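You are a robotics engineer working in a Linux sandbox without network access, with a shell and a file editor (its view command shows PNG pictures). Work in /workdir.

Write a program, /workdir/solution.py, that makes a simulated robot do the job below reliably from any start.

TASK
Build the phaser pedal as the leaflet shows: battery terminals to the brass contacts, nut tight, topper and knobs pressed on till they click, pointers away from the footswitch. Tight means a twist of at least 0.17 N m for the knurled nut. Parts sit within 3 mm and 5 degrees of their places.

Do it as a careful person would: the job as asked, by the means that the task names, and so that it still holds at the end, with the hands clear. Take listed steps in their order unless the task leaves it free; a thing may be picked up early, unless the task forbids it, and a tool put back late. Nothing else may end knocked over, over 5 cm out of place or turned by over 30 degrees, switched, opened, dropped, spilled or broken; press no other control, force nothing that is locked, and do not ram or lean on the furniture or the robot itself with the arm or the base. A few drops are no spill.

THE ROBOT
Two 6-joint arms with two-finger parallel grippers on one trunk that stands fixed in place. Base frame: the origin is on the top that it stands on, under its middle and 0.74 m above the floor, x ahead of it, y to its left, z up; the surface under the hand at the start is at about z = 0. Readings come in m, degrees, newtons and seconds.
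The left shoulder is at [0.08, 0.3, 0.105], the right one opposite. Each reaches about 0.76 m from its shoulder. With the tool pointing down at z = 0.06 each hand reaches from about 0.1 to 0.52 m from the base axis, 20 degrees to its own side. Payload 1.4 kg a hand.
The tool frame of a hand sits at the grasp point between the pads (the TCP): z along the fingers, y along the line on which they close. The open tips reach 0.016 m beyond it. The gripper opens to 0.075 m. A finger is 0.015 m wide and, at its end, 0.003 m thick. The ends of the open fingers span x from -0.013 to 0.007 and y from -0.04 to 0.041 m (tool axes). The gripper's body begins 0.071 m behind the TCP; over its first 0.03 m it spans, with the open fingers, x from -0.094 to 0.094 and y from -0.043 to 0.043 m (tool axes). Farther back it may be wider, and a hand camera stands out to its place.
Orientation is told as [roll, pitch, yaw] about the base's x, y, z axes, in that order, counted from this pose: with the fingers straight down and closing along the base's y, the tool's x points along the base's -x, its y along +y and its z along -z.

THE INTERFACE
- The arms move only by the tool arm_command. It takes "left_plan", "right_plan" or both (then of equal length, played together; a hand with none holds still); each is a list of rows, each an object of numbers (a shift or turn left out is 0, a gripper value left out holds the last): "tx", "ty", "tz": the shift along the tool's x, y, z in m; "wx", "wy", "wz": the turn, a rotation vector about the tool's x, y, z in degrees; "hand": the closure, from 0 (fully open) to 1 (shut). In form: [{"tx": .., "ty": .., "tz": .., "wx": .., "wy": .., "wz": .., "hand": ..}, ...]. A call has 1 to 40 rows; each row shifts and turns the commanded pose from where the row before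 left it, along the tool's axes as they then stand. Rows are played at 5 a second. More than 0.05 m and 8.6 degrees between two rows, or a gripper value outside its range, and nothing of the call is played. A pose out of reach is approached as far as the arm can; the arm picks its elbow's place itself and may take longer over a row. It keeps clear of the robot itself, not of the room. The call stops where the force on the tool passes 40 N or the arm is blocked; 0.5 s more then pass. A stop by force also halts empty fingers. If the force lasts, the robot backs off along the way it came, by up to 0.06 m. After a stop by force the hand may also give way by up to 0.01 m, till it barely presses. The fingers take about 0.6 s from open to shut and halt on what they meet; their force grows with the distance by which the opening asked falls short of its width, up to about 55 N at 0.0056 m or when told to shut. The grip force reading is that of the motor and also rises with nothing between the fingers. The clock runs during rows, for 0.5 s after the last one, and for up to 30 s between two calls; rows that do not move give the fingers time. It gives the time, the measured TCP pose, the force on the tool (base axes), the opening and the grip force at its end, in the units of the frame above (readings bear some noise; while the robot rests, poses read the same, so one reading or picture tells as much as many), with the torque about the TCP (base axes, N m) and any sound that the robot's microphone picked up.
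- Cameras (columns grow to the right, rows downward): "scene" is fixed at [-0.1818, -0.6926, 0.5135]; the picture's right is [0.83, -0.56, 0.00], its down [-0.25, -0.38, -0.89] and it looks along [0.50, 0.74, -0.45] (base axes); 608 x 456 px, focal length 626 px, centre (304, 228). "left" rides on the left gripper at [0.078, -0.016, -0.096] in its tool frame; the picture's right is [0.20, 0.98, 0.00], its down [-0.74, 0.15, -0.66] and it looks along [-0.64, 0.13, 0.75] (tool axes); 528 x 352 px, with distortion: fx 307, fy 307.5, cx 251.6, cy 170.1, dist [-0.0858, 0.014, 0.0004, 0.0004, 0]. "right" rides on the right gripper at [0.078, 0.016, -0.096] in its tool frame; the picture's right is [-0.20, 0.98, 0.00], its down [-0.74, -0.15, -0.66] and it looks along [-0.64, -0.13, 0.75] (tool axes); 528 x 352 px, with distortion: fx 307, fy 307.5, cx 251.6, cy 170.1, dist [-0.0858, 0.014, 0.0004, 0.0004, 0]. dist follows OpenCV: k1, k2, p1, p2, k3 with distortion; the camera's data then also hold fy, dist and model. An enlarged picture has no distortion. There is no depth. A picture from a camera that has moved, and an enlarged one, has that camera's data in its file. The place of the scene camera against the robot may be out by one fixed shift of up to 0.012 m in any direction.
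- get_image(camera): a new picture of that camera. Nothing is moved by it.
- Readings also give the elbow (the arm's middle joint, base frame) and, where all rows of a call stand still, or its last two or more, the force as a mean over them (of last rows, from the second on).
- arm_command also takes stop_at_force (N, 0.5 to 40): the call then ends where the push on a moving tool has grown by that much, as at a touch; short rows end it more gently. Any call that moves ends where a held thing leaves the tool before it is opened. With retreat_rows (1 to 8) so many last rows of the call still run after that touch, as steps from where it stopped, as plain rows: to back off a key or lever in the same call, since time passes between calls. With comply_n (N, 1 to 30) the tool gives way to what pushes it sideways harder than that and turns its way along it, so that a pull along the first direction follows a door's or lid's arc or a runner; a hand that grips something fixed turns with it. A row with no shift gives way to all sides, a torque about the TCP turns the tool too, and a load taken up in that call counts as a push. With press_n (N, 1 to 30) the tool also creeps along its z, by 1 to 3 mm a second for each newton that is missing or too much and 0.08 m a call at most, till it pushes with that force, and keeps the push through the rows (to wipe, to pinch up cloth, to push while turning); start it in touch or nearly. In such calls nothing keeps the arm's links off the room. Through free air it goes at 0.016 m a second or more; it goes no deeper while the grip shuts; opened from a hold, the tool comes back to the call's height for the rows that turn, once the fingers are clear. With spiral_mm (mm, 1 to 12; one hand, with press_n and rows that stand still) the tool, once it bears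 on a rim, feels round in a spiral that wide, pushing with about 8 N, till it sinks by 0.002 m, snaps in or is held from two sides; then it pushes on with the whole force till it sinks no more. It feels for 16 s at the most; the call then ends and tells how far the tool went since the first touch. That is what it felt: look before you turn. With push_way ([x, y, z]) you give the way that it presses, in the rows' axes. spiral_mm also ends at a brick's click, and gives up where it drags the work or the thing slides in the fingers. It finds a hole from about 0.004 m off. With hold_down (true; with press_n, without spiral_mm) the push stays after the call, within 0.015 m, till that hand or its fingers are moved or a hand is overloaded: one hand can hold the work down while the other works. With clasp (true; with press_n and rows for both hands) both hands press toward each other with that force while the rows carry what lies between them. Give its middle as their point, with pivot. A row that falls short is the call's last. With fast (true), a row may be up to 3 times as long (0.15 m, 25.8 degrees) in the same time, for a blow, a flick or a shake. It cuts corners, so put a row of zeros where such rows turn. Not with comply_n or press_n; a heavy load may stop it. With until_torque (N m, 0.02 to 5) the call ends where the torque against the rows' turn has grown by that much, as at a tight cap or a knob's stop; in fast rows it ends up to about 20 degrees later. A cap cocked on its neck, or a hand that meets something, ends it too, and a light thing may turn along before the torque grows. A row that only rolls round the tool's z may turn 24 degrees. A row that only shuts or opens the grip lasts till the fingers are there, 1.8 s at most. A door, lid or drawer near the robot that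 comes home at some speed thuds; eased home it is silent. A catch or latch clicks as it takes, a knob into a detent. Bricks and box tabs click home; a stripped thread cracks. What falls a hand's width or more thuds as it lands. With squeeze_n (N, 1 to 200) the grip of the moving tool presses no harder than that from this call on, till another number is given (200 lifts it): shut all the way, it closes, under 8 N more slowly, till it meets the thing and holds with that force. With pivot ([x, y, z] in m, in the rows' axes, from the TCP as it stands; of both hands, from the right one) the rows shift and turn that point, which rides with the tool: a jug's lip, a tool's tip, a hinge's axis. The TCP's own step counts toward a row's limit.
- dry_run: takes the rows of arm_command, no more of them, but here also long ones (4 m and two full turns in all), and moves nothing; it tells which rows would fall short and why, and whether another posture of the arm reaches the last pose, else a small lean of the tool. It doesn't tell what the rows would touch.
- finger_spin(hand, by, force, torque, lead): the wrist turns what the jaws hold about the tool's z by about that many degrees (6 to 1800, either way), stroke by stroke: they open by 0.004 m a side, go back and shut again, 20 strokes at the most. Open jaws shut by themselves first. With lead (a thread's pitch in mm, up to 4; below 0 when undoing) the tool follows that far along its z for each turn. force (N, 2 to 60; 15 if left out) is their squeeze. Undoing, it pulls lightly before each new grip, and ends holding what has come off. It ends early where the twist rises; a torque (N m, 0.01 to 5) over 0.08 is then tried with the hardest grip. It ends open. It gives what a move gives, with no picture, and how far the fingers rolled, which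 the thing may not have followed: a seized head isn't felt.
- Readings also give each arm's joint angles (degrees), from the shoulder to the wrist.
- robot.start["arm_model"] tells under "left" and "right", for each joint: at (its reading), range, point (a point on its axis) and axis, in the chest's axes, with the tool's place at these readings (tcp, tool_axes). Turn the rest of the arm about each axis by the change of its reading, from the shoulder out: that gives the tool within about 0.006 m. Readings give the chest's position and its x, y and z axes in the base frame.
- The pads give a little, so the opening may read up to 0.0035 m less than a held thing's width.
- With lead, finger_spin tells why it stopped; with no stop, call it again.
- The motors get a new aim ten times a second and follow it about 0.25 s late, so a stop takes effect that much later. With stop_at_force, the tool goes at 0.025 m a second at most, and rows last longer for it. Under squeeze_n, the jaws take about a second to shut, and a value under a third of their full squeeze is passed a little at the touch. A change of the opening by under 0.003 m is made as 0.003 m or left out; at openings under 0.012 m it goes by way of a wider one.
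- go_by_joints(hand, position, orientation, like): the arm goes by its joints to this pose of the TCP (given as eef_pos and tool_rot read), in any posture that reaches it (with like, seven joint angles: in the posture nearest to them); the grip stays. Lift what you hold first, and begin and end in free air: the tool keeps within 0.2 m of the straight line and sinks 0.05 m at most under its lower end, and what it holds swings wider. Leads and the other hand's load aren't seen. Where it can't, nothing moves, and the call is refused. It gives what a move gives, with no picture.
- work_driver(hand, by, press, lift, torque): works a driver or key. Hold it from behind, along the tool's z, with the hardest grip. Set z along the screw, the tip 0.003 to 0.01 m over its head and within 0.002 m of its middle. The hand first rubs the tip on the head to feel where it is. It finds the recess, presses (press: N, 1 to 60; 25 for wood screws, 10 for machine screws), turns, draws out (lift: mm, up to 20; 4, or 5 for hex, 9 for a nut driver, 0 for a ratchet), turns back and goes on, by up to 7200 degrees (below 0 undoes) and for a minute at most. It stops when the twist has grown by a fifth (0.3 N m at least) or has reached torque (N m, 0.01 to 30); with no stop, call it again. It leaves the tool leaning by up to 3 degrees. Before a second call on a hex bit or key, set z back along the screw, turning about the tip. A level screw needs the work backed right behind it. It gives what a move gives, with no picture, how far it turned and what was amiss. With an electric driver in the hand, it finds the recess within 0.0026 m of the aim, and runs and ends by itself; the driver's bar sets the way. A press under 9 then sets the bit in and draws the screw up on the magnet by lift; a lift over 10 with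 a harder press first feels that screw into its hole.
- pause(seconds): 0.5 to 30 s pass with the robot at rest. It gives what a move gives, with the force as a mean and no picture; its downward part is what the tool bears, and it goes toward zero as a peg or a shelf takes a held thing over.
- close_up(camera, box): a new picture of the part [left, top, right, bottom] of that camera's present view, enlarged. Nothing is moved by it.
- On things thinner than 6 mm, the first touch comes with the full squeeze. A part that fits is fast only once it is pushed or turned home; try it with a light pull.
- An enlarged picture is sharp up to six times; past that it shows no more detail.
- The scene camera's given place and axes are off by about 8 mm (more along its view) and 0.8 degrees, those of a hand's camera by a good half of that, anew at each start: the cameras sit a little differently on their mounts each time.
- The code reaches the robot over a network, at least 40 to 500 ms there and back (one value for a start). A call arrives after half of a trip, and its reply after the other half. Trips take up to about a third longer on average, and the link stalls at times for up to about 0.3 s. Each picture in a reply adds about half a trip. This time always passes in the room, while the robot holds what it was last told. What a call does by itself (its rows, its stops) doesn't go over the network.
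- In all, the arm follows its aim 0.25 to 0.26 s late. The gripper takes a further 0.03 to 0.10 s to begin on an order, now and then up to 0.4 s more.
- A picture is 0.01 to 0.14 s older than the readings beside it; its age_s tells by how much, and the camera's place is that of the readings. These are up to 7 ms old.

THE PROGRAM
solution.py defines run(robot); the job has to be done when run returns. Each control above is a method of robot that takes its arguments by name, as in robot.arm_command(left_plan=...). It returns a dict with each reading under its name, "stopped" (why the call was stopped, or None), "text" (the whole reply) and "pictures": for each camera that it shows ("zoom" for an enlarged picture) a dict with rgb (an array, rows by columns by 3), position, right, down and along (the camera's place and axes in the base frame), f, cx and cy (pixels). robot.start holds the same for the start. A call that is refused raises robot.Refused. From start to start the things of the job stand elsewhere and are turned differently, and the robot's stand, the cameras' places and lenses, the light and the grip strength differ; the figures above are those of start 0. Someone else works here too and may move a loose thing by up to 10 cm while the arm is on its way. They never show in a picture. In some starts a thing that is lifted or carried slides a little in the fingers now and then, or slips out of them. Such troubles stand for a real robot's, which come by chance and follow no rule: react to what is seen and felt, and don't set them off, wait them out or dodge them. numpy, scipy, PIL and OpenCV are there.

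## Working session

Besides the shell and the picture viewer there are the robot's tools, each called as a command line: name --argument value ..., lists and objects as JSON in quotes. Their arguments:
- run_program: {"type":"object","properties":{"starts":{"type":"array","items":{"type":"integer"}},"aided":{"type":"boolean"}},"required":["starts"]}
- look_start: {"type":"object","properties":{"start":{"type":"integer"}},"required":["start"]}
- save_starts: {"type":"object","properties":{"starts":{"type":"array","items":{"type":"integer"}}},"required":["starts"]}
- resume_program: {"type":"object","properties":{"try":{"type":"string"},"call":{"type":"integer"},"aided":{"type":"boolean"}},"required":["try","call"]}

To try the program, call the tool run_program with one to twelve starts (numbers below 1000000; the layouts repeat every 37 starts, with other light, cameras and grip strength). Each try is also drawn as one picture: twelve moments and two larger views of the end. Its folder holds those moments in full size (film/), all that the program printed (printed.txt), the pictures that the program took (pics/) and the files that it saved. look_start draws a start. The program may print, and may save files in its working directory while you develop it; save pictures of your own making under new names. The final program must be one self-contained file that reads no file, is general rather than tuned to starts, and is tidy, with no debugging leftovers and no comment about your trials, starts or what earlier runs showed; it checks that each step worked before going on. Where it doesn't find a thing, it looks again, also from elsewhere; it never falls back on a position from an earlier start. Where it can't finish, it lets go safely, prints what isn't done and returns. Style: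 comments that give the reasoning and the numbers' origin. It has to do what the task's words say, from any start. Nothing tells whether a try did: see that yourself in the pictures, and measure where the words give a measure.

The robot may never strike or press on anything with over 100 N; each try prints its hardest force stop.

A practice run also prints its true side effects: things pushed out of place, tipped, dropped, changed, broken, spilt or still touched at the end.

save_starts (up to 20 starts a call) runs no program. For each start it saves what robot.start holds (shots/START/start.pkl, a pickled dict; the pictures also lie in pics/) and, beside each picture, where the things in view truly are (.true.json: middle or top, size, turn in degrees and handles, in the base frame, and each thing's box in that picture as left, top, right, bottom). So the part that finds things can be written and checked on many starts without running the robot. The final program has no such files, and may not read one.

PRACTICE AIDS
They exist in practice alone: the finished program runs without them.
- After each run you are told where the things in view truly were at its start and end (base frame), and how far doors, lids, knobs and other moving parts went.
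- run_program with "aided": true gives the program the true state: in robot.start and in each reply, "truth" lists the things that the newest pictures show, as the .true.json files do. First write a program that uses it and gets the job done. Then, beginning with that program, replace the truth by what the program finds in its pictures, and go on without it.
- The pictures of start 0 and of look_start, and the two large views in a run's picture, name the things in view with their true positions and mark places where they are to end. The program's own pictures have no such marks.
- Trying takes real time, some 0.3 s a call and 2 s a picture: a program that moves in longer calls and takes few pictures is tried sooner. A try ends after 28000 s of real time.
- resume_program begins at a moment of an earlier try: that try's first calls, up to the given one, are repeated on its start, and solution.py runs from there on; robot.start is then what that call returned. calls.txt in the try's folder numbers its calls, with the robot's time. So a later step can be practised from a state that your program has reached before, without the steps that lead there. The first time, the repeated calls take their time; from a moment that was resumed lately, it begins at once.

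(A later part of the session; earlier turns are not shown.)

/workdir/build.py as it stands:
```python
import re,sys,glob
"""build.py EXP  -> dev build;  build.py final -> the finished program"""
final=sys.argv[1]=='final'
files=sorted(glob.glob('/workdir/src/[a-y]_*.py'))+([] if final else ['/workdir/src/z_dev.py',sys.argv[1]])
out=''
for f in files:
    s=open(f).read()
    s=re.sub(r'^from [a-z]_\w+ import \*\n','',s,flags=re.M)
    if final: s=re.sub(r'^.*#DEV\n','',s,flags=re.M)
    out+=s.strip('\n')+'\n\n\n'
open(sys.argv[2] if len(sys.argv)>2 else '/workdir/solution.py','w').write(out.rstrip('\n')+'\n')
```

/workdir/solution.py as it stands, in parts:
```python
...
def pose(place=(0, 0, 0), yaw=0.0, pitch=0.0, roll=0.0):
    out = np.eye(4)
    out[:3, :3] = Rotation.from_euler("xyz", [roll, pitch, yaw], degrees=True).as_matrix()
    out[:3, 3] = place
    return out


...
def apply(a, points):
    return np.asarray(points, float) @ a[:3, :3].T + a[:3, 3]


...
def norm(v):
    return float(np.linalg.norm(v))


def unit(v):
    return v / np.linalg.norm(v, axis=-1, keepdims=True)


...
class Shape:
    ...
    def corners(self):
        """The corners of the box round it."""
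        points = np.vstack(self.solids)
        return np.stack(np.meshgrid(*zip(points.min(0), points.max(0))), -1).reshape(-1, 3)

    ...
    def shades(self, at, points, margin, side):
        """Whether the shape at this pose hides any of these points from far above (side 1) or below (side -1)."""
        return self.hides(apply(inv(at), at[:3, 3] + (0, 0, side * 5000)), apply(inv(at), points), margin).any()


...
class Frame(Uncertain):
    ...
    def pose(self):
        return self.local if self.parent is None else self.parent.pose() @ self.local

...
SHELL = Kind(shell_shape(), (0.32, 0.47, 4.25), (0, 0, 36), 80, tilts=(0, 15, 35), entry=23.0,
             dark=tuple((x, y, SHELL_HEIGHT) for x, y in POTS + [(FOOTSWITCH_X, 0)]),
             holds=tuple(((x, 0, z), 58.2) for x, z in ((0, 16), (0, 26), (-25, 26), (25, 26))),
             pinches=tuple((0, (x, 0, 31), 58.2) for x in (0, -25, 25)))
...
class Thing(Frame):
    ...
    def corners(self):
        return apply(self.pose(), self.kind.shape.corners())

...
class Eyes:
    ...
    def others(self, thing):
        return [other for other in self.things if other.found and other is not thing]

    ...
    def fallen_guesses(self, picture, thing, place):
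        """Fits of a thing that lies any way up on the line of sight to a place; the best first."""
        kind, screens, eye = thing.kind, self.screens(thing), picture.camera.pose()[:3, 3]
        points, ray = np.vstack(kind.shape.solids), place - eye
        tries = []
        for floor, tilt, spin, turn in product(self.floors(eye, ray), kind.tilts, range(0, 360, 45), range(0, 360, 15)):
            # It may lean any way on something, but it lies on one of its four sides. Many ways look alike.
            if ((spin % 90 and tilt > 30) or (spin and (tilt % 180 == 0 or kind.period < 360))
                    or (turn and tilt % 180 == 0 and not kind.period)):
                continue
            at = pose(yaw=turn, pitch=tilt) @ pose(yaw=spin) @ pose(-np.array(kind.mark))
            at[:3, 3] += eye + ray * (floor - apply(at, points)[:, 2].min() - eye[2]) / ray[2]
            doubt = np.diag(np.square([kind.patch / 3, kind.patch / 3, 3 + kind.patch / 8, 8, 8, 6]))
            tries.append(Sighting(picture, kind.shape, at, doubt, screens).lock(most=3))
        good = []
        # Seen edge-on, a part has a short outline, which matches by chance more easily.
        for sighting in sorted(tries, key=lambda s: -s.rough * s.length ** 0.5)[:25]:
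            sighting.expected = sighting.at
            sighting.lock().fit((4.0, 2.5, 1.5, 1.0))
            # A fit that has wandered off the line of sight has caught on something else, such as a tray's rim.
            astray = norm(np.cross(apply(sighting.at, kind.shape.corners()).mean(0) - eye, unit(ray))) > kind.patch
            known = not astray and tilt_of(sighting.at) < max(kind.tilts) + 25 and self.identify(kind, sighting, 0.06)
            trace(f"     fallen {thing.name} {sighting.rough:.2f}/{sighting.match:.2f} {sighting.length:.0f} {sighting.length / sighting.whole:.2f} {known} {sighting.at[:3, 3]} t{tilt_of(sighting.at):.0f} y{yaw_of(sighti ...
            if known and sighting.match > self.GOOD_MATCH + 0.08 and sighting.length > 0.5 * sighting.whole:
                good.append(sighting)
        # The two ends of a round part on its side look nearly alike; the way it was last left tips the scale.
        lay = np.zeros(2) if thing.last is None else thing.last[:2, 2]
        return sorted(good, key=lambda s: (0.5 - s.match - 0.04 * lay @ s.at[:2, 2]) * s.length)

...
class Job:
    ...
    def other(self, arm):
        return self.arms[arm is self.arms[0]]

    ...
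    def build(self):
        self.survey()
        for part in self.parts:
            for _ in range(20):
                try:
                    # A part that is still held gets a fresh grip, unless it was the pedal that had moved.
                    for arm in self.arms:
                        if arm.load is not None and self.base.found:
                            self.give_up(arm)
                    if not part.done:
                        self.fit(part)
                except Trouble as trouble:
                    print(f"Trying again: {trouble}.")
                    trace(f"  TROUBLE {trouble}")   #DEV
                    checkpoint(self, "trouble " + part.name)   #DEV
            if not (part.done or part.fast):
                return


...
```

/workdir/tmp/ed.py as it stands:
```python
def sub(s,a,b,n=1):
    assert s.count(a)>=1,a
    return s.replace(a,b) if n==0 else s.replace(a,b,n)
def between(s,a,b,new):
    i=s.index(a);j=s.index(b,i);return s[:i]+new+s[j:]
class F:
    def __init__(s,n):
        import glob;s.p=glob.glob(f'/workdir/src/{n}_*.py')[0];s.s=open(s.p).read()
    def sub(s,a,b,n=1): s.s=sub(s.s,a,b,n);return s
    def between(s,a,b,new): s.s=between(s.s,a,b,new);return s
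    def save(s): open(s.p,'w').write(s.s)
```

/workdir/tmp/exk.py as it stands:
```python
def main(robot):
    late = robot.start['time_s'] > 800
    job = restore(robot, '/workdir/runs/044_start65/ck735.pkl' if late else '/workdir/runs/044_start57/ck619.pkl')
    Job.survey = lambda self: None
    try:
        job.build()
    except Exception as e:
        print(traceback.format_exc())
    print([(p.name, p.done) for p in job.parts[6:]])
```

```bash
cd /workdir && cat > tmp/e1.py <<'EOF'
from ed import *
F('f').sub('''            # A fit that has wandered off the line of sight has caught on something else, such as a tray's rim.
            astray = norm(np.cross(apply(sighting.at, kind.shape.corners()).mean(0) - eye, unit(ray))) > kind.patch
''','''            # A fit that has wandered off the line of sight, or into the pedal, has caught on some other edge.
            middle = apply(sighting.at, kind.shape.corners()).mean(0)
            astray = norm(np.cross(middle - eye, unit(ray))) > kind.patch or any(
                other.done and other.kind.shape.shades(other.pose(), [middle], 3, 1) for other in self.others(thing))
''').save()
EOF
cd tmp && python3 e1.py && cd .. && cat tmp/exp.py && python3 build.py tmp/exk.py && grep -n "for _ in range(20)" solution.py && sed -i 's/for _ in range(20):/for _ in range(5):/' solution.py && grep -n "range(5):" solution.py
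```

```text
def main(robot):
    final_run(robot)
2012:            for _ in range(20):
2012:            for _ in range(5):
```

```bash
cd /workdir && cat > tmp/e1.py <<'EOF'
from ed import *
F('f').sub('''            # A fit that has wandered off the line of sight, or into the pedal, has caught on some other edge.
            middle = apply(sighting.at, kind.shape.corners()).mean(0)
            astray = norm(np.cross(middle - eye, unit(ray))) > kind.patch or any(
                other.done and other.kind.shape.shades(other.pose(), [middle], 3, 1) for other in self.others(thing))
''','''            # A fit that has wandered off the line of sight, or into the shell, has caught on some other edge.
            middle = apply(sighting.at, kind.shape.corners()).mean(0)
            astray = norm(np.cross(middle - eye, unit(ray))) > kind.patch or any(
                other.kind is SHELL and SHELL.shape.shades(other.pose(), [middle], 3, 1) for other in self.others(thing))
''').save()
EOF
cd tmp && python3 e1.py && cd .. && python3 build.py tmp/exk.py && sed -i 's/for _ in range(20):/for _ in range(5):/' solution.py && awk 'length>120 && !/#DEV/' src/f_eyes.py
```

```text
                other.kind is SHELL and SHELL.shape.shades(other.pose(), [middle], 3, 1) for other in self.others(thing))
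```

```bash
cd /workdir && cat > tmp/e1.py <<'EOF'
from ed import *
F('f').sub('''            astray = norm(np.cross(middle - eye, unit(ray))) > kind.patch or any(
                other.kind is SHELL and SHELL.shape.shades(other.pose(), [middle], 3, 1) for other in self.others(thing))
''','''            astray = (norm(np.cross(middle - eye, unit(ray))) > kind.patch
                      or any(SHELL.shape.shades(at, [middle], 3, 1) for shape, at, _ in screens if shape is SHELL.shape))
''').save()
EOF
cd tmp && python3 e1.py && cd .. && awk 'length>120 && !/#DEV/' src/f_eyes.py; cat > tmp/e1.py <<'EOF'
from ed import *
F('f').sub('''            astray = (norm(np.cross(middle - eye, unit(ray))) > kind.patch
                      or any(SHELL.shape.shades(at, [middle], 3, 1) for shape, at, _ in screens if shape is SHELL.shape))
''','''            astray = norm(np.cross(middle - eye, unit(ray))) > kind.patch
            astray |= any(shape.shades(at, [middle], 3, 1) for shape, at, _ in screens if shape is SHELL.shape)
''').save()
EOF
cd tmp && python3 e1.py && cd .. && awk 'length>120 && !/#DEV/' src/f_eyes.py; python3 build.py tmp/exk.py && sed -i 's/for _ in range(20):/for _ in range(5):/' solution.py
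```

```text
                      or any(SHELL.shape.shades(at, [middle], 3, 1) for shape, at, _ in screens if shape is SHELL.shape))
```

resume_program --try "044_start65" --call 735

```text
start 65: the program ran to its end; ended at 1075 s after 161 calls; force stops 0; side effects: none; picture: runs/050_start65/film.png
truly, at the start (base frame, m): pedal base middle [0.194, -0.048, 0.034], turned -71.0 degrees; pedal jack middle [0.18, 0.232, 0.016], turned -85.0 degrees; pedal jack middle [0.234, 0.236, 0.016], turned -85.0 degrees; block battery middle [0.301, 0.201, 0.015], turned -85.0 degrees; phaser circuit board middle [0.205, 0.163, 0.032], turned -85.0 degrees; pedal shell middle [0.245, -0.184, 0.027], turned -91.0 degrees; footswitch topper middle [0.214, -0.285, 0.013], turned -1.0 degrees; pointer knob middle [0.244, -0.242, 0.015], turned -91.0 degrees; pointer knob middle [0.274, -0.286, 0.015], turned -91.0 degrees; pointer knob middle [0.304, -0.242, 0.015], turned -91.0 degrees; teal band t-shirt middle [0.463, -0.321, 0.032], its own corners (two of the hem, then the upper outer ends) [[0.384, -0.325, 0.001], [0.456, -0.317, 0.001], [0.512, -0.419, 0.001], [0.408, -0.244, 0.001]], the middle of its top edge [0.547, -0.343, 0.005], 21% lying open; pedal leaflet middle [0.509, 0.251, 0.133], turned -85.0 degrees; pedal hardware board middle [0.245, -0.224, 0.005], turned -91.0 degrees; pedal electronics board middle [0.243, 0.196, 0.008], turned -85.0 degrees; kitchen scale tare button middle [0.144, 0.645, 0.159], slid to -0.0 (shut 0.0, open 0.002); kitchen scale middle [0.23, 0.7, 0.149], turned -90.0 degrees
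truly, at the end (base frame, m): pedal base middle [0.194, -0.048, 0.034], turned -71.0 degrees; pedal jack middle [0.214, -0.022, 0.017], turned 109.0 degrees; phaser circuit board middle [0.223, -0.038, 0.044], turned -71.0 degrees; pedal shell middle [0.194, -0.048, 0.028], turned -71.0 degrees; knurled nut middle [0.147, -0.063, 0.053], turned -8.0 degrees; footswitch topper middle [0.147, -0.063, 0.066], turned 19.0 degrees; pointer knob middle [0.232, -0.02, 0.059], turned -71.0 degrees; pointer knob middle [0.241, -0.046, 0.059], turned -70.0 degrees; pointer knob middle [0.211, -0.042, 0.059], turned -71.0 degrees; pedal hardware board middle [0.246, -0.224, 0.005], turned -90.0 degrees; pedal electronics board middle [0.243, 0.196, 0.008], turned -85.0 degrees; pedal leaflet middle [0.509, 0.251, 0.133], turned -85.0 degrees; teal band t-shirt middle [0.463, -0.321, 0.032], its own corners (two of the hem, then the upper outer ends) [[0.384, -0.325, 0.001], [0.456, -0.317, 0.001], [0.512, -0.419, 0.001], [0.408, -0.244, 0.001]], the middle of its top edge [0.547, -0.343, 0.005], 21% lying open
truly, parts that move: kitchen scale tare button slides from 0 (shut) to 2 (open) mm: -0 at the start, -0 to -0 on the way, -0 at the end; heated propagator lamp switch turns from 0 (shut) to 48 (open) degrees: -0 at the start, -0 to -0 on the way, -0 at the end; toaster browning dial turns from 0 (shut) to 250 (open) degrees: 100 at the start, 100 to 100 on the way, 100 at the end
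Trying again: the right hand was held up on its way.
[('topper', True), ('black knob', True), ('red knob', True), ('cream knob', True)]
real 297.61280250549316 cpu 27.166250447
```

```bash
cd /workdir && grep -n -B14 -A3 "TROUBLE" runs/050_start65/trace.txt | cut -c1-260 | tail -40; python3 build.py tmp/exp.py
```

```text
43-796 969.4   pick cream knob: miss [-0.18 -0.63 -2.31] F 4.9
44-797 971.1       arm_command squeeze_n=50 F[-1.   1.7  4.6] M[ 0.53  0.06 -0.06] w14.8 None | 
45-797 971.1   gripped cream knob: opening 14.8
46-798 971.1    see cream knob r23 0.56/0.85 s1 len 62 d[-0.38 -0.21  0.27 -0.83 -0.05 -0.22]
47-798 971.1   held cream knob: [-0.79 -0.42  1.83  0.5   0.76  1.04]
48-799 971.1    dry right hand would fall short: row 2, 3 (row 2: the arm would meet the robot's body; short by 0.006 m and 8.0 degrees; no clear posture reaches the last pose from here; it does with the tool turned by [-13.0, 1.0, -8.0] degrees about the base
49-800 971.1    dry right hand would fall short: row 7 (row 7: the arm would meet the robot's body; short by 0.014 m and 3.0 degrees; no clear posture reaches the last pose from here; it does with the tool turned by [-13.0, 1.0, -8.0] degrees about the base ax
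50-801 971.1    dry right hand would fall short: row 2 (row 2: the arm would meet the robot's body; short by 0.023 m and 22.0 degrees; no clear posture reaches the last pose from here; it does with the tool turned by [13.0, 2.0, 8.0] degrees about the base axe
51-802 971.1    dry right hand would fall short: row 7 (row 7: the arm would meet the robot's body; short by 0.044 m and 12.0 degrees; no clear posture reaches the last pose from here; it does with the tool turned by [13.0, 2.0, 8.0] degrees about the base axe
52-803 971.1    dry every row is in reach
53-803 971.1   set down cream knob at [ 275.35 -289.44    8.82] t21 y-72 lean 35
54-804 971.1    dry every row is in reach
55-806 979.0    see cream knob r24 0.54/0.81 s0 len 62 d[-0.16 -0.    0.05 -0.01  0.04 -0.04]
56-807 980.9       arm_command  F[0.7 0.4 1.2] M[0.01 0.01 0.  ] w14.8 None | right hand out of reach, approached as far as the arm can: row 3 (row 3: the arm would meet the robot's body; short by 0.007 m and 0.0 degrees)
57:807 980.9   TROUBLE the right hand was held up on its way
58-807 980.9 CHECKPOINT trouble cream knob at call 807
59-808 980.9    dry right hand would fall short: row 1, 2 (row 1: the arm would meet the robot's body; short by 0.03 m and 14.0 degrees; no clear posture reaches the last pose from here; it does with the tool turned by [-13.0, 1.0, -8.0] degrees about the base
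60-809 980.9    dry right hand would fall short: row 6 (row 6: the arm would meet the robot's body; short by 0.017 m and 4.0 degrees; no clear posture reaches the last pose from here; it does with the tool turned by [-13.0, 1.0, -8.0] degrees about the base ax
```

run_program --starts '[26,300,301,302,303,304,305,306,307,308,309,310]'

```text
start 26: the program ran to its end; ended at 482 s after 489 calls; force stops 0; side effects: none; picture: runs/051_start26/film.png
truly, at the start (base frame, m): pedal base middle [0.229, -0.019, 0.034], turned -96.0 degrees; pedal jack middle [0.236, 0.282, 0.016], turned -98.0 degrees; pedal jack middle [0.291, 0.274, 0.016], turned -98.0 degrees; block battery middle [0.348, 0.226, 0.015], turned -98.0 degrees; phaser circuit board middle [0.247, 0.209, 0.032], turned -98.0 degrees; pedal shell middle [0.299, -0.159, 0.027], turned -92.0 degrees; knurled nut middle [0.237, -0.215, 0.011], turned -2.0 degrees; footswitch topper middle [0.265, -0.26, 0.013], turned -2.0 degrees; pointer knob middle [0.297, -0.217, 0.015], turned -92.0 degrees; pointer knob middle [0.325, -0.262, 0.015], turned -92.0 degrees; pointer knob middle [0.357, -0.22, 0.015], turned -92.0 degrees; teal band t-shirt middle [0.513, -0.271, 0.032], its own corners (two of the hem, then the upper outer ends) [[0.434, -0.275, 0.001], [0.506, -0.267, 0.001], [0.562, -0.369, 0.001], [0.458, -0.194, 0.001]], the middle of its top edge [0.597, -0.293, 0.005], 21% lying open; pedal electronics board middle [0.29, 0.233, 0.008], turned -98.0 degrees; pedal leaflet middle [0.569, 0.298, 0.133], turned -89.0 degrees; pedal hardware board middle [0.298, -0.199, 0.005], turned -92.0 degrees
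truly, at the end (base frame, m): pedal base middle [0.228, -0.02, 0.034], turned -96.0 degrees; pedal jack middle [0.254, -0.041, 0.017], turned -96.0 degrees; pedal jack middle [0.257, -0.005, 0.017], turned 84.0 degrees; block battery middle [0.21, -0.019, 0.016], turned -96.0 degrees; pedal shell middle [0.228, -0.02, 0.028], turned -96.0 degrees; knurled nut middle [0.179, -0.015, 0.053], turned -31.0 degrees; footswitch topper middle [0.179, -0.015, 0.066], turned -6.0 degrees; pointer knob middle [0.275, -0.011, 0.059], turned -94.0 degrees; pointer knob middle [0.272, -0.038, 0.059], turned -94.0 degrees; pointer knob middle [0.247, -0.022, 0.059], turned -94.0 degrees; pedal electronics board middle [0.29, 0.233, 0.008], turned -98.0 degrees; pedal hardware board middle [0.298, -0.199, 0.005], turned -92.0 degrees; teal band t-shirt middle [0.513, -0.271, 0.032], its own corners (two of the hem, then the upper outer ends) [[0.434, -0.275, 0.001], [0.506, -0.267, 0.001], [0.562, -0.369, 0.001], [0.458, -0.194, 0.001]], the middle of its top edge [0.597, -0.293, 0.005], 21% lying open; pedal leaflet middle [0.569, 0.298, 0.133], turned -89.0 degrees; cress seedling middle [-0.1, -0.57, 0.173], turned 80.0 degrees
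The pedal is built.
real 893.2060713768005 cpu 50.069686378

start 300: the program ran to its end; ended at 491 s after 503 calls; force stops 0; side effects: none; picture: runs/051_start300/film.png
truly, at the start (base frame, m): pedal base middle [0.298, -0.021, 0.034], turned -94.0 degrees; pedal jack middle [0.226, 0.27, 0.016], turned -91.0 degrees; pedal jack middle [0.281, 0.269, 0.016], turned -91.0 degrees; block battery middle [0.344, 0.228, 0.015], turned -91.0 degrees; phaser circuit board middle [0.246, 0.199, 0.032], turned -91.0 degrees; pedal shell middle [0.298, -0.16, 0.027], turned -93.0 degrees; knurled nut middle [0.234, -0.215, 0.011], turned -3.0 degrees; footswitch topper middle [0.262, -0.26, 0.013], turned -3.0 degrees; pointer knob middle [0.294, -0.218, 0.015], turned -93.0 degrees; pointer knob middle [0.322, -0.264, 0.015], turned -93.0 degrees; pointer knob middle [0.354, -0.222, 0.015], turned -93.0 degrees; teal band t-shirt middle [0.513, -0.271, 0.032], its own corners (two of the hem, then the upper outer ends) [[0.434, -0.275, 0.001], [0.506, -0.267, 0.001], [0.562, -0.369, 0.001], [0.458, -0.194, 0.001]], the middle of its top edge [0.597, -0.293, 0.005], 21% lying open; pedal electronics board middle [0.286, 0.228, 0.008], turned -91.0 degrees; pedal hardware board middle [0.295, -0.2, 0.005], turned -93.0 degrees; pedal leaflet middle [0.587, 0.295, 0.133], turned -93.0 degrees
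truly, at the end (base frame, m): pedal base middle [0.297, -0.021, 0.034], turned -95.0 degrees; pedal jack middle [0.323, -0.041, 0.017], turned -95.0 degrees; pedal jack middle [0.326, -0.005, 0.017], turned 85.0 degrees; block battery middle [0.279, -0.02, 0.016], turned -94.0 degrees; pedal shell middle [0.297, -0.021, 0.028], turned -95.0 degrees; knurled nut middle [0.248, -0.017, 0.053], turned -26.0 degrees; footswitch topper middle [0.248, -0.017, 0.066], turned -5.0 degrees; pointer knob middle [0.344, -0.011, 0.059], turned -93.0 degrees; pointer knob middle [0.341, -0.039, 0.059], turned -93.0 degrees; pointer knob middle [0.315, -0.023, 0.059], turned -94.0 degrees; pedal electronics board middle [0.286, 0.228, 0.008], turned -91.0 degrees; pedal hardware board middle [0.295, -0.2, 0.005], turned -93.0 degrees; teal band t-shirt middle [0.513, -0.271, 0.032], its own corners (two of the hem, then the upper outer ends) [[0.434, -0.275, 0.001], [0.506, -0.267, 0.001], [0.562, -0.369, 0.001], [0.458, -0.194, 0.001]], the middle of its top edge [0.597, -0.293, 0.005], 21% lying open; pedal leaflet middle [0.587, 0.295, 0.133], turned -93.0 degrees
The pedal is built.
real 855.3449873924255 cpu 50.195115029

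start 301: the program ran to its end; ended at 507 s after 531 calls; force stops 0; side effects: none; picture: runs/051_start301/film.png
truly, at the start (base frame, m): pedal base middle [0.258, -0.037, 0.034], turned -93.0 degrees; pedal jack middle [0.229, 0.272, 0.016], turned -88.0 degrees; pedal jack middle [0.284, 0.274, 0.016], turned -88.0 degrees; block battery middle [0.348, 0.236, 0.015], turned -88.0 degrees; phaser circuit board middle [0.251, 0.202, 0.032], turned -88.0 degrees; pedal shell middle [0.291, -0.15, 0.027], turned -87.0 degrees; knurled nut middle [0.235, -0.211, 0.011], turned 3.0 degrees; footswitch topper middle [0.267, -0.253, 0.013], turned 3.0 degrees; pointer knob middle [0.295, -0.208, 0.015], turned -87.0 degrees; pointer knob middle [0.327, -0.25, 0.015], turned -87.0 degrees; pointer knob middle [0.354, -0.204, 0.015], turned -87.0 degrees; teal band t-shirt middle [0.513, -0.271, 0.032], its own corners (two of the hem, then the upper outer ends) [[0.434, -0.275, 0.001], [0.506, -0.267, 0.001], [0.562, -0.369, 0.001], [0.458, -0.194, 0.001]], the middle of its top edge [0.597, -0.293, 0.005], 21% lying open; pedal electronics board middle [0.29, 0.234, 0.008], turned -88.0 degrees; pedal leaflet middle [0.582, 0.295, 0.133], turned -93.0 degrees; pedal hardware board middle [0.294, -0.19, 0.005], turned -87.0 degrees
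truly, at the end (base frame, m): pedal base middle [0.258, -0.037, 0.034], turned -93.0 degrees; pedal jack middle [0.285, -0.056, 0.017], turned -93.0 degrees; pedal jack middle [0.286, -0.02, 0.017], turned 87.0 degrees; block battery middle [0.239, -0.037, 0.016], turned -93.0 degrees; pedal shell middle [0.257, -0.037, 0.028], turned -93.0 degrees; knurled nut middle [0.209, -0.034, 0.053], turned -29.0 degrees; footswitch topper middle [0.209, -0.034, 0.066], turned -3.0 degrees; pointer knob middle [0.304, -0.025, 0.059], turned -92.0 degrees; pointer knob middle [0.303, -0.053, 0.059], turned -92.0 degrees; pointer knob middle [0.277, -0.038, 0.059], turned -92.0 degrees; pedal electronics board middle [0.29, 0.234, 0.008], turned -88.0 degrees; pedal hardware board middle [0.294, -0.19, 0.005], turned -87.0 degrees; teal band t-shirt middle [0.513, -0.271, 0.032], its own corners (two of the hem, then the upper outer ends) [[0.434, -0.275, 0.001], [0.506, -0.267, 0.001], [0.562, -0.369, 0.001], [0.458, -0.194, 0.001]], the middle of its top edge [0.597, -0.293, 0.005], 21% lying open; pedal leaflet middle [0.582, 0.295, 0.133], turned -93.0 degrees
truly, parts that move: heated propagator warmth selector turns from 0 (shut) to 150 (open) degrees: 0 at the start, 0 to 0 on the way, 0 at the end
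The pedal is built.
real 925.1416046619415 cpu 59.334944292

start 302: the program ran to its end; ended at 795 s after 570 calls; force stops 0; side effects: none; picture: runs/051_start302/film.png
truly, at the start (base frame, m): pedal base middle [0.247, -0.048, 0.034], turned -82.0 degrees; pedal jack middle [0.23, 0.22, 0.016], turned -90.0 degrees; pedal jack middle [0.285, 0.219, 0.016], turned -90.0 degrees; block battery middle [0.348, 0.178, 0.015], turned -90.0 degrees; phaser circuit board middle [0.249, 0.149, 0.032], turned -90.0 degrees; pedal shell middle [0.302, -0.202, 0.027], turned -95.0 degrees; knurled nut middle [0.237, -0.254, 0.011], turned -5.0 degrees; footswitch topper middle [0.263, -0.301, 0.013], turned -5.0 degrees; pointer knob middle [0.297, -0.26, 0.015], turned -95.0 degrees; pointer knob middle [0.323, -0.306, 0.015], turned -95.0 degrees; pointer knob middle [0.357, -0.265, 0.015], turned -95.0 degrees; teal band t-shirt middle [0.513, -0.321, 0.032], its own corners (two of the hem, then the upper outer ends) [[0.434, -0.325, 0.001], [0.506, -0.317, 0.001], [0.562, -0.419, 0.001], [0.458, -0.244, 0.001]], the middle of its top edge [0.597, -0.343, 0.005], 21% lying open; pedal hardware board middle [0.298, -0.242, 0.005], turned -95.0 degrees; pedal leaflet middle [0.57, 0.256, 0.133], turned -88.0 degrees; pedal electronics board middle [0.29, 0.179, 0.008], turned -90.0 degrees; toaster browning dial middle [0.422, 0.7, 0.178], turned to 100.0 degrees (shut 0.0, open 250.0)
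truly, at the end (base frame, m): pedal base middle [0.247, -0.049, 0.034], turned -82.0 degrees; pedal jack middle [0.277, -0.064, 0.017], turned -82.0 degrees; pedal jack middle [0.272, -0.028, 0.017], turned 98.0 degrees; block battery middle [0.228, -0.052, 0.016], turned -81.0 degrees; pedal shell middle [0.247, -0.05, 0.028], turned -82.0 degrees; knurled nut middle [0.198, -0.057, 0.053], turned -24.0 degrees; footswitch topper middle [0.198, -0.057, 0.066], turned 8.0 degrees; pointer knob middle [0.29, -0.029, 0.059], turned -81.0 degrees; pointer knob middle [0.294, -0.056, 0.059], turned -81.0 degrees; pointer knob middle [0.265, -0.047, 0.059], turned -81.0 degrees; pedal electronics board middle [0.29, 0.179, 0.008], turned -90.0 degrees; pedal hardware board middle [0.298, -0.242, 0.005], turned -95.0 degrees; teal band t-shirt middle [0.513, -0.321, 0.032], its own corners (two of the hem, then the upper outer ends) [[0.434, -0.325, 0.001], [0.506, -0.317, 0.001], [0.562, -0.419, 0.001], [0.458, -0.244, 0.001]], the middle of its top edge [0.597, -0.343, 0.005], 21% lying open; pedal leaflet middle [0.57, 0.256, 0.133], turned -88.0 degrees
truly, parts that move: toaster browning dial turns from 0 (shut) to 250 (open) degrees: 100 at the start, 100 to 100 on the way, 100 at the end
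The pedal is built.
real 1258.8257114887238 cpu 53.220206821

start 303: the program ran to its end; ended at 728 s after 543 calls; force stops 0; side effects: none; picture: runs/051_start303/film.png
truly, at the start (base frame, m): pedal base middle [0.285, -0.066, 0.034], turned -67.0 degrees; pedal jack middle [0.228, 0.221, 0.016], turned -94.0 degrees; pedal jack middle [0.282, 0.218, 0.016], turned -94.0 degrees; block battery middle [0.343, 0.173, 0.015], turned -94.0 degrees; phaser circuit board middle [0.243, 0.15, 0.032], turned -94.0 degrees; pedal shell middle [0.299, -0.204, 0.027], turned -96.0 degrees; knurled nut middle [0.234, -0.255, 0.011], turned -6.0 degrees; footswitch topper middle [0.259, -0.302, 0.013], turned -6.0 degrees; pointer knob middle [0.293, -0.262, 0.015], turned -96.0 degrees; pointer knob middle [0.318, -0.309, 0.015], turned -96.0 degrees; pointer knob middle [0.353, -0.268, 0.015], turned -96.0 degrees; teal band t-shirt middle [0.513, -0.321, 0.032], its own corners (two of the hem, then the upper outer ends) [[0.434, -0.325, 0.001], [0.506, -0.317, 0.001], [0.562, -0.419, 0.001], [0.458, -0.244, 0.001]], the middle of its top edge [0.597, -0.343, 0.005], 21% lying open; pedal hardware board middle [0.295, -0.244, 0.005], turned -96.0 degrees; pedal leaflet middle [0.593, 0.259, 0.133], turned -89.0 degrees; pedal electronics board middle [0.285, 0.177, 0.008], turned -94.0 degrees; kitchen scale middle [0.28, 0.7, 0.149], turned -90.0 degrees
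truly, at the end (base frame, m): pedal base middle [0.284, -0.064, 0.034], turned -66.0 degrees; pedal jack middle [0.317, -0.07, 0.017], turned -66.0 degrees; pedal jack middle [0.302, -0.036, 0.017], turned 114.0 degrees; pedal shell middle [0.284, -0.064, 0.028], turned -66.0 degrees; knurled nut middle [0.239, -0.084, 0.053], turned -1.0 degrees; footswitch topper middle [0.239, -0.084, 0.066], turned 23.0 degrees; pointer knob middle [0.32, -0.033, 0.059], turned -66.0 degrees; pointer knob middle [0.331, -0.058, 0.059], turned -66.0 degrees; pointer knob middle [0.301, -0.056, 0.059], turned -66.0 degrees; pedal electronics board middle [0.285, 0.177, 0.008], turned -94.0 degrees; pedal hardware board middle [0.295, -0.244, 0.005], turned -96.0 degrees; teal band t-shirt middle [0.513, -0.321, 0.032], its own corners (two of the hem, then the upper outer ends) [[0.434, -0.325, 0.001], [0.506, -0.317, 0.001], [0.562, -0.419, 0.001], [0.458, -0.244, 0.001]], the middle of its top edge [0.597, -0.343, 0.005], 21% lying open; pedal leaflet middle [0.593, 0.259, 0.133], turned -89.0 degrees
truly, parts that move: heated propagator lamp switch turns from 0 (shut) to 48 (open) degrees: -0 at the start, -0 to -0 on the way, -0 at the end
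The pedal is built.
real 1112.0090773105621 cpu 52.928927937

start 304: the program ran to its end; ended at 556 s after 527 calls; force stops 0; side effects: none; picture: runs/051_start304/film.png
truly, at the start (base frame, m): pedal base middle [0.301, -0.043, 0.034], turned -93.0 degrees; pedal jack middle [0.248, 0.27, 0.016], turned -88.0 degrees; pedal jack middle [0.303, 0.272, 0.016], turned -88.0 degrees; block battery middle [0.367, 0.233, 0.015], turned -88.0 degrees; phaser circuit board middle [0.27, 0.2, 0.032], turned -88.0 degrees; pedal shell middle [0.288, -0.15, 0.027], turned -89.0 degrees; knurled nut middle [0.229, -0.209, 0.011], turned 1.0 degrees; footswitch topper middle [0.259, -0.252, 0.013], turned 1.0 degrees; pointer knob middle [0.289, -0.208, 0.015], turned -89.0 degrees; pointer knob middle [0.319, -0.251, 0.015], turned -89.0 degrees; pointer knob middle [0.349, -0.207, 0.015], turned -89.0 degrees; teal band t-shirt middle [0.513, -0.271, 0.032], its own corners (two of the hem, then the upper outer ends) [[0.434, -0.275, 0.001], [0.506, -0.267, 0.001], [0.562, -0.369, 0.001], [0.458, -0.194, 0.001]], the middle of its top edge [0.597, -0.293, 0.005], 21% lying open; pedal electronics board middle [0.309, 0.231, 0.008], turned -88.0 degrees; pedal hardware board middle [0.289, -0.19, 0.005], turned -89.0 degrees; pedal leaflet middle [0.596, 0.305, 0.133], turned -89.0 degrees
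truly, at the end (base frame, m): pedal base middle [0.3, -0.041, 0.034], turned -95.0 degrees; pedal jack middle [0.327, -0.061, 0.017], turned -95.0 degrees; pedal jack middle [0.33, -0.025, 0.017], turned 85.0 degrees; block battery middle [0.282, -0.039, 0.016], turned -95.0 degrees; pedal shell middle [0.301, -0.041, 0.028], turned -95.0 degrees; knurled nut middle [0.251, -0.037, 0.053], turned -46.0 degrees; footswitch topper middle [0.251, -0.037, 0.066], turned -5.0 degrees; pointer knob middle [0.347, -0.03, 0.059], turned -94.0 degrees; pointer knob middle [0.345, -0.058, 0.059], turned -94.0 degrees; pointer knob middle [0.319, -0.042, 0.059], turned -94.0 degrees; pedal hardware board middle [0.289, -0.19, 0.005], turned -89.0 degrees; pedal electronics board middle [0.309, 0.231, 0.008], turned -88.0 degrees; teal band t-shirt middle [0.513, -0.271, 0.032], its own corners (two of the hem, then the upper outer ends) [[0.434, -0.275, 0.001], [0.506, -0.267, 0.001], [0.562, -0.369, 0.001], [0.458, -0.194, 0.001]], the middle of its top edge [0.597, -0.293, 0.005], 21% lying open; pedal leaflet middle [0.596, 0.305, 0.133], turned -89.0 degrees
Trying again: the black knob is no longer where it was.
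The pedal is built.
real 996.3154301643372 cpu 64.266645525

start 305: the program ran to its end; ended at 484 s after 507 calls; force stops 0; side effects: none; picture: runs/051_start305/film.png
truly, at the start (base frame, m): pedal base middle [0.233, -0.049, 0.034], turned -96.0 degrees; pedal jack middle [0.245, 0.221, 0.016], turned -83.0 degrees; pedal jack middle [0.3, 0.228, 0.016], turned -83.0 degrees; block battery middle [0.368, 0.195, 0.015], turned -83.0 degrees; phaser circuit board middle [0.274, 0.153, 0.032], turned -83.0 degrees; pedal shell middle [0.298, -0.202, 0.027], turned -96.0 degrees; knurled nut middle [0.233, -0.254, 0.011], turned -6.0 degrees; footswitch topper middle [0.258, -0.3, 0.013], turned -6.0 degrees; pointer knob middle [0.292, -0.26, 0.015], turned -96.0 degrees; pointer knob middle [0.318, -0.306, 0.015], turned -96.0 degrees; pointer knob middle [0.352, -0.265, 0.015], turned -96.0 degrees; teal band t-shirt middle [0.513, -0.321, 0.032], its own corners (two of the hem, then the upper outer ends) [[0.434, -0.325, 0.001], [0.506, -0.317, 0.001], [0.562, -0.419, 0.001], [0.458, -0.244, 0.001]], the middle of its top edge [0.597, -0.343, 0.005], 21% lying open; pedal leaflet middle [0.558, 0.256, 0.133], turned -87.0 degrees; pedal hardware board middle [0.294, -0.242, 0.005], turned -96.0 degrees; pedal electronics board middle [0.31, 0.188, 0.008], turned -83.0 degrees; toaster browning dial middle [0.422, 0.7, 0.178], turned to 100.0 degrees (shut 0.0, open 250.0)
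truly, at the end (base frame, m): pedal base middle [0.233, -0.048, 0.034], turned -96.0 degrees; pedal jack middle [0.258, -0.07, 0.017], turned -97.0 degrees; pedal jack middle [0.262, -0.034, 0.017], turned 84.0 degrees; block battery middle [0.214, -0.046, 0.016], turned -96.0 degrees; pedal shell middle [0.233, -0.048, 0.028], turned -96.0 degrees; knurled nut middle [0.184, -0.043, 0.053], turned -31.0 degrees; footswitch topper middle [0.184, -0.043, 0.066], turned -6.0 degrees; pointer knob middle [0.279, -0.04, 0.059], turned -96.0 degrees; pointer knob middle [0.276, -0.067, 0.059], turned -95.0 degrees; pointer knob middle [0.251, -0.051, 0.059], turned -96.0 degrees; pedal hardware board middle [0.294, -0.242, 0.005], turned -96.0 degrees; pedal electronics board middle [0.31, 0.188, 0.008], turned -83.0 degrees; teal band t-shirt middle [0.513, -0.321, 0.032], its own corners (two of the hem, then the upper outer ends) [[0.434, -0.325, 0.001], [0.506, -0.317, 0.001], [0.562, -0.419, 0.001], [0.458, -0.244, 0.001]], the middle of its top edge [0.597, -0.343, 0.005], 21% lying open; pedal leaflet middle [0.558, 0.256, 0.133], turned -87.0 degrees
truly, parts that move: toaster browning dial turns from 0 (shut) to 250 (open) degrees: 100 at the start, 100 to 100 on the way, 100 at the end
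The pedal is built.
real 891.2527298927307 cpu 54.243969602

start 306: the program ran to its end; ended at 520 s after 551 calls; force stops 0; side effects: none; picture: runs/051_start306/film.png
truly, at the start (base frame, m): pedal base middle [0.296, -0.056, 0.034], turned -97.0 degrees; pedal jack middle [0.242, 0.229, 0.016], turned -100.0 degrees; pedal jack middle [0.297, 0.22, 0.016], turned -100.0 degrees; block battery middle [0.352, 0.169, 0.015], turned -100.0 degrees; phaser circuit board middle [0.25, 0.156, 0.032], turned -100.0 degrees; pedal shell middle [0.299, -0.208, 0.027], turned -90.0 degrees; knurled nut middle [0.239, -0.267, 0.011], turned 0.0 degrees; footswitch topper middle [0.269, -0.31, 0.013], turned 0.0 degrees; pointer knob middle [0.299, -0.266, 0.015], turned -90.0 degrees; pointer knob middle [0.329, -0.31, 0.015], turned -90.0 degrees; pointer knob middle [0.359, -0.266, 0.015], turned -90.0 degrees; teal band t-shirt middle [0.513, -0.321, 0.032], its own corners (two of the hem, then the upper outer ends) [[0.434, -0.325, 0.001], [0.506, -0.317, 0.001], [0.562, -0.419, 0.001], [0.458, -0.244, 0.001]], the middle of its top edge [0.597, -0.343, 0.005], 21% lying open; pedal hardware board middle [0.299, -0.248, 0.005], turned -90.0 degrees; pedal leaflet middle [0.577, 0.254, 0.133], turned -88.0 degrees; pedal electronics board middle [0.295, 0.179, 0.008], turned -100.0 degrees; toaster browning dial middle [0.422, 0.7, 0.178], turned to 100.0 degrees (shut 0.0, open 250.0)
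truly, at the end (base frame, m): pedal base middle [0.296, -0.056, 0.034], turned -97.0 degrees; pedal jack middle [0.322, -0.078, 0.017], turned -97.0 degrees; pedal jack middle [0.326, -0.042, 0.017], turned 83.0 degrees; block battery middle [0.277, -0.055, 0.016], turned -97.0 degrees; pedal shell middle [0.296, -0.057, 0.028], turned -97.0 degrees; knurled nut middle [0.247, -0.05, 0.053], turned -31.0 degrees; footswitch topper middle [0.247, -0.05, 0.066], turned -7.0 degrees; pointer knob middle [0.343, -0.048, 0.059], turned -96.0 degrees; pointer knob middle [0.339, -0.076, 0.059], turned -96.0 degrees; pointer knob middle [0.314, -0.059, 0.059], turned -96.0 degrees; pedal electronics board middle [0.295, 0.179, 0.008], turned -100.0 degrees; pedal hardware board middle [0.299, -0.248, 0.005], turned -90.0 degrees; teal band t-shirt middle [0.513, -0.321, 0.032], its own corners (two of the hem, then the upper outer ends) [[0.434, -0.325, 0.001], [0.506, -0.317, 0.001], [0.562, -0.419, 0.001], [0.458, -0.244, 0.001]], the middle of its top edge [0.597, -0.343, 0.005], 21% lying open; pedal leaflet middle [0.577, 0.254, 0.133], turned -88.0 degrees
truly, parts that move: toaster browning dial turns from 0 (shut) to 250 (open) degrees: 100 at the start, 100 to 100 on the way, 100 at the end
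The pedal is built.
real 984.8535306453705 cpu 58.895266423

start 307: the program ran to its end; ended at 494 s after 483 calls; force stops 0; side effects: none; picture: runs/051_start307/film.png
truly, at the start (base frame, m): pedal base middle [0.285, -0.026, 0.034], turned -98.0 degrees; pedal jack middle [0.23, 0.281, 0.016], turned -90.0 degrees; pedal jack middle [0.285, 0.281, 0.016], turned -90.0 degrees; block battery middle [0.348, 0.24, 0.015], turned -90.0 degrees; phaser circuit board middle [0.25, 0.21, 0.032], turned -90.0 degrees; pedal shell middle [0.29, -0.145, 0.027], turned -90.0 degrees; knurled nut middle [0.23, -0.203, 0.011], turned 0.0 degrees; pointer knob middle [0.35, -0.203, 0.015], turned -90.0 degrees; teal band t-shirt middle [0.513, -0.271, 0.032], its own corners (two of the hem, then the upper outer ends) [[0.434, -0.275, 0.001], [0.506, -0.267, 0.001], [0.562, -0.369, 0.001], [0.458, -0.194, 0.001]], the middle of its top edge [0.597, -0.293, 0.005], 21% lying open; pedal electronics board middle [0.29, 0.24, 0.008], turned -90.0 degrees; pedal leaflet middle [0.576, 0.307, 0.133], turned -93.0 degrees; pedal hardware board middle [0.29, -0.185, 0.005], turned -90.0 degrees
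truly, at the end (base frame, m): pedal base middle [0.285, -0.027, 0.034], turned -98.0 degrees; pedal jack middle [0.31, -0.048, 0.017], turned -98.0 degrees; pedal jack middle [0.315, -0.013, 0.017], turned 82.0 degrees; block battery middle [0.266, -0.025, 0.016], turned -98.0 degrees; pedal shell middle [0.284, -0.027, 0.028], turned -98.0 degrees; knurled nut middle [0.236, -0.02, 0.053], turned -34.0 degrees; footswitch topper middle [0.236, -0.02, 0.066], turned -8.0 degrees; pointer knob middle [0.332, -0.019, 0.059], turned -97.0 degrees; pointer knob middle [0.328, -0.047, 0.059], turned -96.0 degrees; pointer knob middle [0.303, -0.03, 0.059], turned -97.0 degrees; pedal electronics board middle [0.29, 0.24, 0.008], turned -90.0 degrees; pedal hardware board middle [0.29, -0.185, 0.005], turned -90.0 degrees; teal band t-shirt middle [0.513, -0.271, 0.032], its own corners (two of the hem, then the upper outer ends) [[0.434, -0.275, 0.001], [0.506, -0.267, 0.001], [0.562, -0.369, 0.001], [0.458, -0.194, 0.001]], the middle of its top edge [0.597, -0.293, 0.005], 21% lying open; pedal leaflet middle [0.576, 0.307, 0.133], turned -93.0 degrees
The pedal is built.
real 866.2045547962189 cpu 46.501227632

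start 308: the program ran to its end; ended at 651 s after 508 calls; force stops 0; side effects: none; picture: runs/051_start308/film.png
truly, at the start (base frame, m): pedal base middle [0.22, -0.05, 0.034], turned -92.0 degrees; pedal jack middle [0.185, 0.215, 0.016], turned -80.0 degrees; pedal jack middle [0.239, 0.224, 0.016], turned -80.0 degrees; block battery middle [0.308, 0.195, 0.015], turned -80.0 degrees; phaser circuit board middle [0.216, 0.149, 0.032], turned -80.0 degrees; pedal shell middle [0.24, -0.195, 0.027], turned -90.0 degrees; knurled nut middle [0.18, -0.253, 0.011], turned 0.0 degrees; footswitch topper middle [0.21, -0.297, 0.013], turned 0.0 degrees; pointer knob middle [0.27, -0.297, 0.015], turned -90.0 degrees; teal band t-shirt middle [0.463, -0.321, 0.032], its own corners (two of the hem, then the upper outer ends) [[0.384, -0.325, 0.001], [0.456, -0.317, 0.001], [0.512, -0.419, 0.001], [0.408, -0.244, 0.001]], the middle of its top edge [0.547, -0.343, 0.005], 21% lying open; pedal leaflet middle [0.516, 0.254, 0.133], turned -88.0 degrees; pedal hardware board middle [0.24, -0.235, 0.005], turned -90.0 degrees; pedal electronics board middle [0.251, 0.185, 0.008], turned -80.0 degrees; jacket middle [0.602, -0.117, 0.49], turned -85.0 degrees
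truly, at the end (base frame, m): pedal base middle [0.22, -0.051, 0.034], turned -91.0 degrees; pedal jack middle [0.248, -0.07, 0.017], turned -91.0 degrees; pedal jack middle [0.248, -0.033, 0.017], turned 89.0 degrees; pedal shell middle [0.22, -0.051, 0.028], turned -91.0 degrees; knurled nut middle [0.171, -0.05, 0.053], turned -26.0 degrees; footswitch topper middle [0.171, -0.05, 0.066], turned -1.0 degrees; pointer knob middle [0.266, -0.038, 0.059], turned -90.0 degrees; pointer knob middle [0.265, -0.066, 0.059], turned -90.0 degrees; pointer knob middle [0.238, -0.052, 0.059], turned -90.0 degrees; pedal hardware board middle [0.24, -0.235, 0.005], turned -90.0 degrees; pedal electronics board middle [0.251, 0.185, 0.008], turned -80.0 degrees; teal band t-shirt middle [0.463, -0.321, 0.032], its own corners (two of the hem, then the upper outer ends) [[0.384, -0.325, 0.001], [0.456, -0.317, 0.001], [0.512, -0.419, 0.001], [0.408, -0.244, 0.001]], the middle of its top edge [0.547, -0.343, 0.005], 21% lying open; pedal leaflet middle [0.516, 0.254, 0.133], turned -88.0 degrees
The pedal is built.
real 1001.7008013725281 cpu 52.693634307

start 309: the program ran to its end; ended at 478 s after 469 calls; force stops 0; side effects: none; picture: runs/051_start309/film.png
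truly, at the start (base frame, m): pedal base middle [0.228, -0.012, 0.034], turned -99.0 degrees; pedal jack middle [0.189, 0.263, 0.016], turned -84.0 degrees; pedal jack middle [0.244, 0.269, 0.016], turned -84.0 degrees; block battery middle [0.31, 0.234, 0.015], turned -84.0 degrees; pedal shell middle [0.247, -0.141, 0.027], turned -90.0 degrees; knurled nut middle [0.187, -0.199, 0.011], turned 0.0 degrees; footswitch topper middle [0.217, -0.243, 0.013], turned 0.0 degrees; teal band t-shirt middle [0.463, -0.271, 0.032], its own corners (two of the hem, then the upper outer ends) [[0.384, -0.275, 0.001], [0.456, -0.267, 0.001], [0.512, -0.369, 0.001], [0.408, -0.194, 0.001]], the middle of its top edge [0.547, -0.293, 0.005], 21% lying open; pedal leaflet middle [0.537, 0.303, 0.133], turned -87.0 degrees; pedal electronics board middle [0.253, 0.229, 0.008], turned -84.0 degrees; pedal hardware board middle [0.247, -0.181, 0.005], turned -90.0 degrees; lantern pane middle [0.313, 0.447, -0.217], turned -90.0 degrees; lantern pane middle [0.261, 0.447, -0.217], turned -90.0 degrees
truly, at the end (base frame, m): pedal base middle [0.228, -0.012, 0.034], turned -99.0 degrees; pedal jack middle [0.252, -0.035, 0.017], turned -99.0 degrees; pedal jack middle [0.258, 0.001, 0.017], turned 81.0 degrees; pedal shell middle [0.228, -0.013, 0.028], turned -99.0 degrees; knurled nut middle [0.179, -0.004, 0.053], turned -35.0 degrees; footswitch topper middle [0.179, -0.004, 0.066], turned -9.0 degrees; pointer knob middle [0.275, -0.006, 0.059], turned -98.0 degrees; pointer knob middle [0.271, -0.034, 0.059], turned -98.0 degrees; pointer knob middle [0.246, -0.016, 0.059], turned -99.0 degrees; pedal electronics board middle [0.253, 0.229, 0.008], turned -84.0 degrees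; pedal hardware board middle [0.247, -0.181, 0.005], turned -90.0 degrees; teal band t-shirt middle [0.463, -0.271, 0.032], its own corners (two of the hem, then the upper outer ends) [[0.384, -0.275, 0.001], [0.456, -0.267, 0.001], [0.512, -0.369, 0.001], [0.408, -0.194, 0.001]], the middle of its top edge [0.547, -0.293, 0.005], 21% lying open; pedal leaflet middle [0.537, 0.303, 0.133], turned -87.0 degrees; lantern pane middle [0.261, 0.447, -0.217], turned -90.0 degrees
truly, parts that move: kitchen scale tare button slides from 0 (shut) to 2 (open) mm: -0 at the start, -0 to -0 on the way, -0 at the end
The pedal is built.
real 839.9019680023193 cpu 48.270006143

start 310: the program ran to its end; ended at 587 s after 517 calls; force stops 0; side effects: none; picture: runs/051_start310/film.png
truly, at the start (base frame, m): pedal base middle [0.245, -0.013, 0.034], turned -91.0 degrees; pedal jack middle [0.199, 0.281, 0.016], turned -103.0 degrees; pedal jack middle [0.253, 0.269, 0.016], turned -103.0 degrees; block battery middle [0.306, 0.216, 0.015], turned -103.0 degrees; phaser circuit board middle [0.204, 0.208, 0.032], turned -103.0 degrees; pedal shell middle [0.249, -0.158, 0.027], turned -91.0 degrees; knurled nut middle [0.188, -0.215, 0.011], turned -1.0 degrees; teal band t-shirt middle [0.463, -0.271, 0.032], its own corners (two of the hem, then the upper outer ends) [[0.384, -0.275, 0.001], [0.456, -0.267, 0.001], [0.512, -0.369, 0.001], [0.408, -0.194, 0.001]], the middle of its top edge [0.547, -0.293, 0.005], 21% lying open; pedal leaflet middle [0.517, 0.302, 0.133], turned -96.0 degrees; pedal electronics board middle [0.249, 0.228, 0.008], turned -103.0 degrees; pedal hardware board middle [0.248, -0.198, 0.005], turned -91.0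 degrees
truly, at the end (base frame, m): pedal base middle [0.245, -0.014, 0.034], turned -91.0 degrees; pedal jack middle [0.272, -0.032, 0.017], turned -91.0 degrees; pedal jack middle [0.273, 0.004, 0.017], turned 89.0 degrees; pedal shell middle [0.245, -0.014, 0.028], turned -91.0 degrees; knurled nut middle [0.196, -0.012, 0.053], turned -27.0 degrees; footswitch topper middle [0.196, -0.012, 0.066], turned -2.0 degrees; pointer knob middle [0.291, 0.0, 0.059], turned -91.0 degrees; pointer knob middle [0.291, -0.028, 0.059], turned -91.0 degrees; pointer knob middle [0.264, -0.014, 0.059], turned -90.0 degrees; pedal electronics board middle [0.249, 0.228, 0.008], turned -103.0 degrees; pedal hardware board middle [0.248, -0.198, 0.005], turned -91.0 degrees; teal band t-shirt middle [0.463, -0.271, 0.032], its own corners (two of the hem, then the upper outer ends) [[0.384, -0.275, 0.001], [0.456, -0.267, 0.001], [0.512, -0.369, 0.001], [0.408, -0.194, 0.001]], the middle of its top edge [0.547, -0.293, 0.005], 20% lying open; pedal leaflet middle [0.517, 0.302, 0.133], turned -96.0 degrees
truly, parts that move: heated propagator warmth selector turns from 0 (shut) to 150 (open) degrees: 0 at the start, 0 to 0 on the way, 0 at the end
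The pedal is built.
real 1007.5312855243683 cpu 51.969412069
```

```bash
cd /workdir && ls runs/051_start300 runs/051_start300/pics | head -30; ls shots | tr '\n' ' '; cat tmp/lib.py | head -60; ls shots/$(ls shots | head -1) shots/$(ls shots | head -1)/pics
```

```text
runs/051_start300:
calls.txt
ck115.pkl
ck120.pkl
ck145.pkl
ck150.pkl
ck187.pkl
ck192.pkl
ck237.pkl
ck334.pkl
ck366.pkl
ck374.pkl
ck407.pkl
ck414.pkl
ck450.pkl
ck457.pkl
ck491.pkl
ck498.pkl
ck50.pkl
ck55.pkl
ck85.pkl
ck90.pkl
film
film.png
log.pkl
pics
printed.txt
solution.py
trace.txt

0 1 10 11 12 13 14 15 16 17 18 19 2 3 4 5 6 7 8 9 import sys,types,pickle,glob,os
import numpy as np,cv2
sys.path.insert(0,'/workdir')
def load(path='/workdir/solution.py'):
    mod=types.ModuleType('sol');sys.modules['sol']=mod
    exec(compile(open(path).read(),path,'exec'),mod.__dict__);mod.DEV['offline']=True
    return mod
def runlog(d):
    d=glob.glob('/workdir/runs/'+d+'*')[0] if not os.path.isdir(d) else d
    st,log=pickle.load(open(d+'/log.pkl','rb'));return d,st,log
def zooms(d): return sorted(glob.glob(d+'/pics/*zoom.png'),key=lambda f:int(os.path.basename(f).split('_')[0]))
shots/0:
pics
start.pkl

shots/0/pics:
000_left.json
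000_left.png
000_left.true.json
000_right.json
000_right.png
000_right.true.json
000_scene.json
000_scene.png
000_scene.true.json
```

```bash
cd /workdir && ls runs/051_start300/pics | head -5; python3 - <<'EOF'
import glob,os,cv2,numpy as np,re
by={}
for d in sorted(glob.glob('runs/*_start*')):
    s=int(d.split('start')[1]); f=d+'/pics/000_left.png'
    if os.path.exists(f): by[s%37]=f
for s in range(20):
    by.setdefault(s,f'shots/{s}/pics/000_left.png')
print(sorted(by))
ims=[]
for k in sorted(by):
    im=cv2.imread(by[k]); 
    im=cv2.resize(im,(264,176),interpolation=cv2.INTER_AREA)
    cv2.putText(im,str(k),(4,16),0,0.6,(0,0,255),2); ims.append(im)
while len(ims)%6: ims.append(np.zeros_like(ims[0]))
cv2.imwrite('tmp/a.png',np.vstack([np.hstack(ims[i:i+6]) for i in range(0,len(ims),6)]))
EOF
```

```text
000_left.json
000_left.png
000_right.json
000_right.png
000_scene.json
[0, 1, 2, 3, 4, 5, 6, 7, 8, 9, 10, 11, 12, 13, 14, 15, 16, 17, 18, 19, 20, 21, 22, 23, 24, 25, 26, 27, 28, 29, 30, 31]
```

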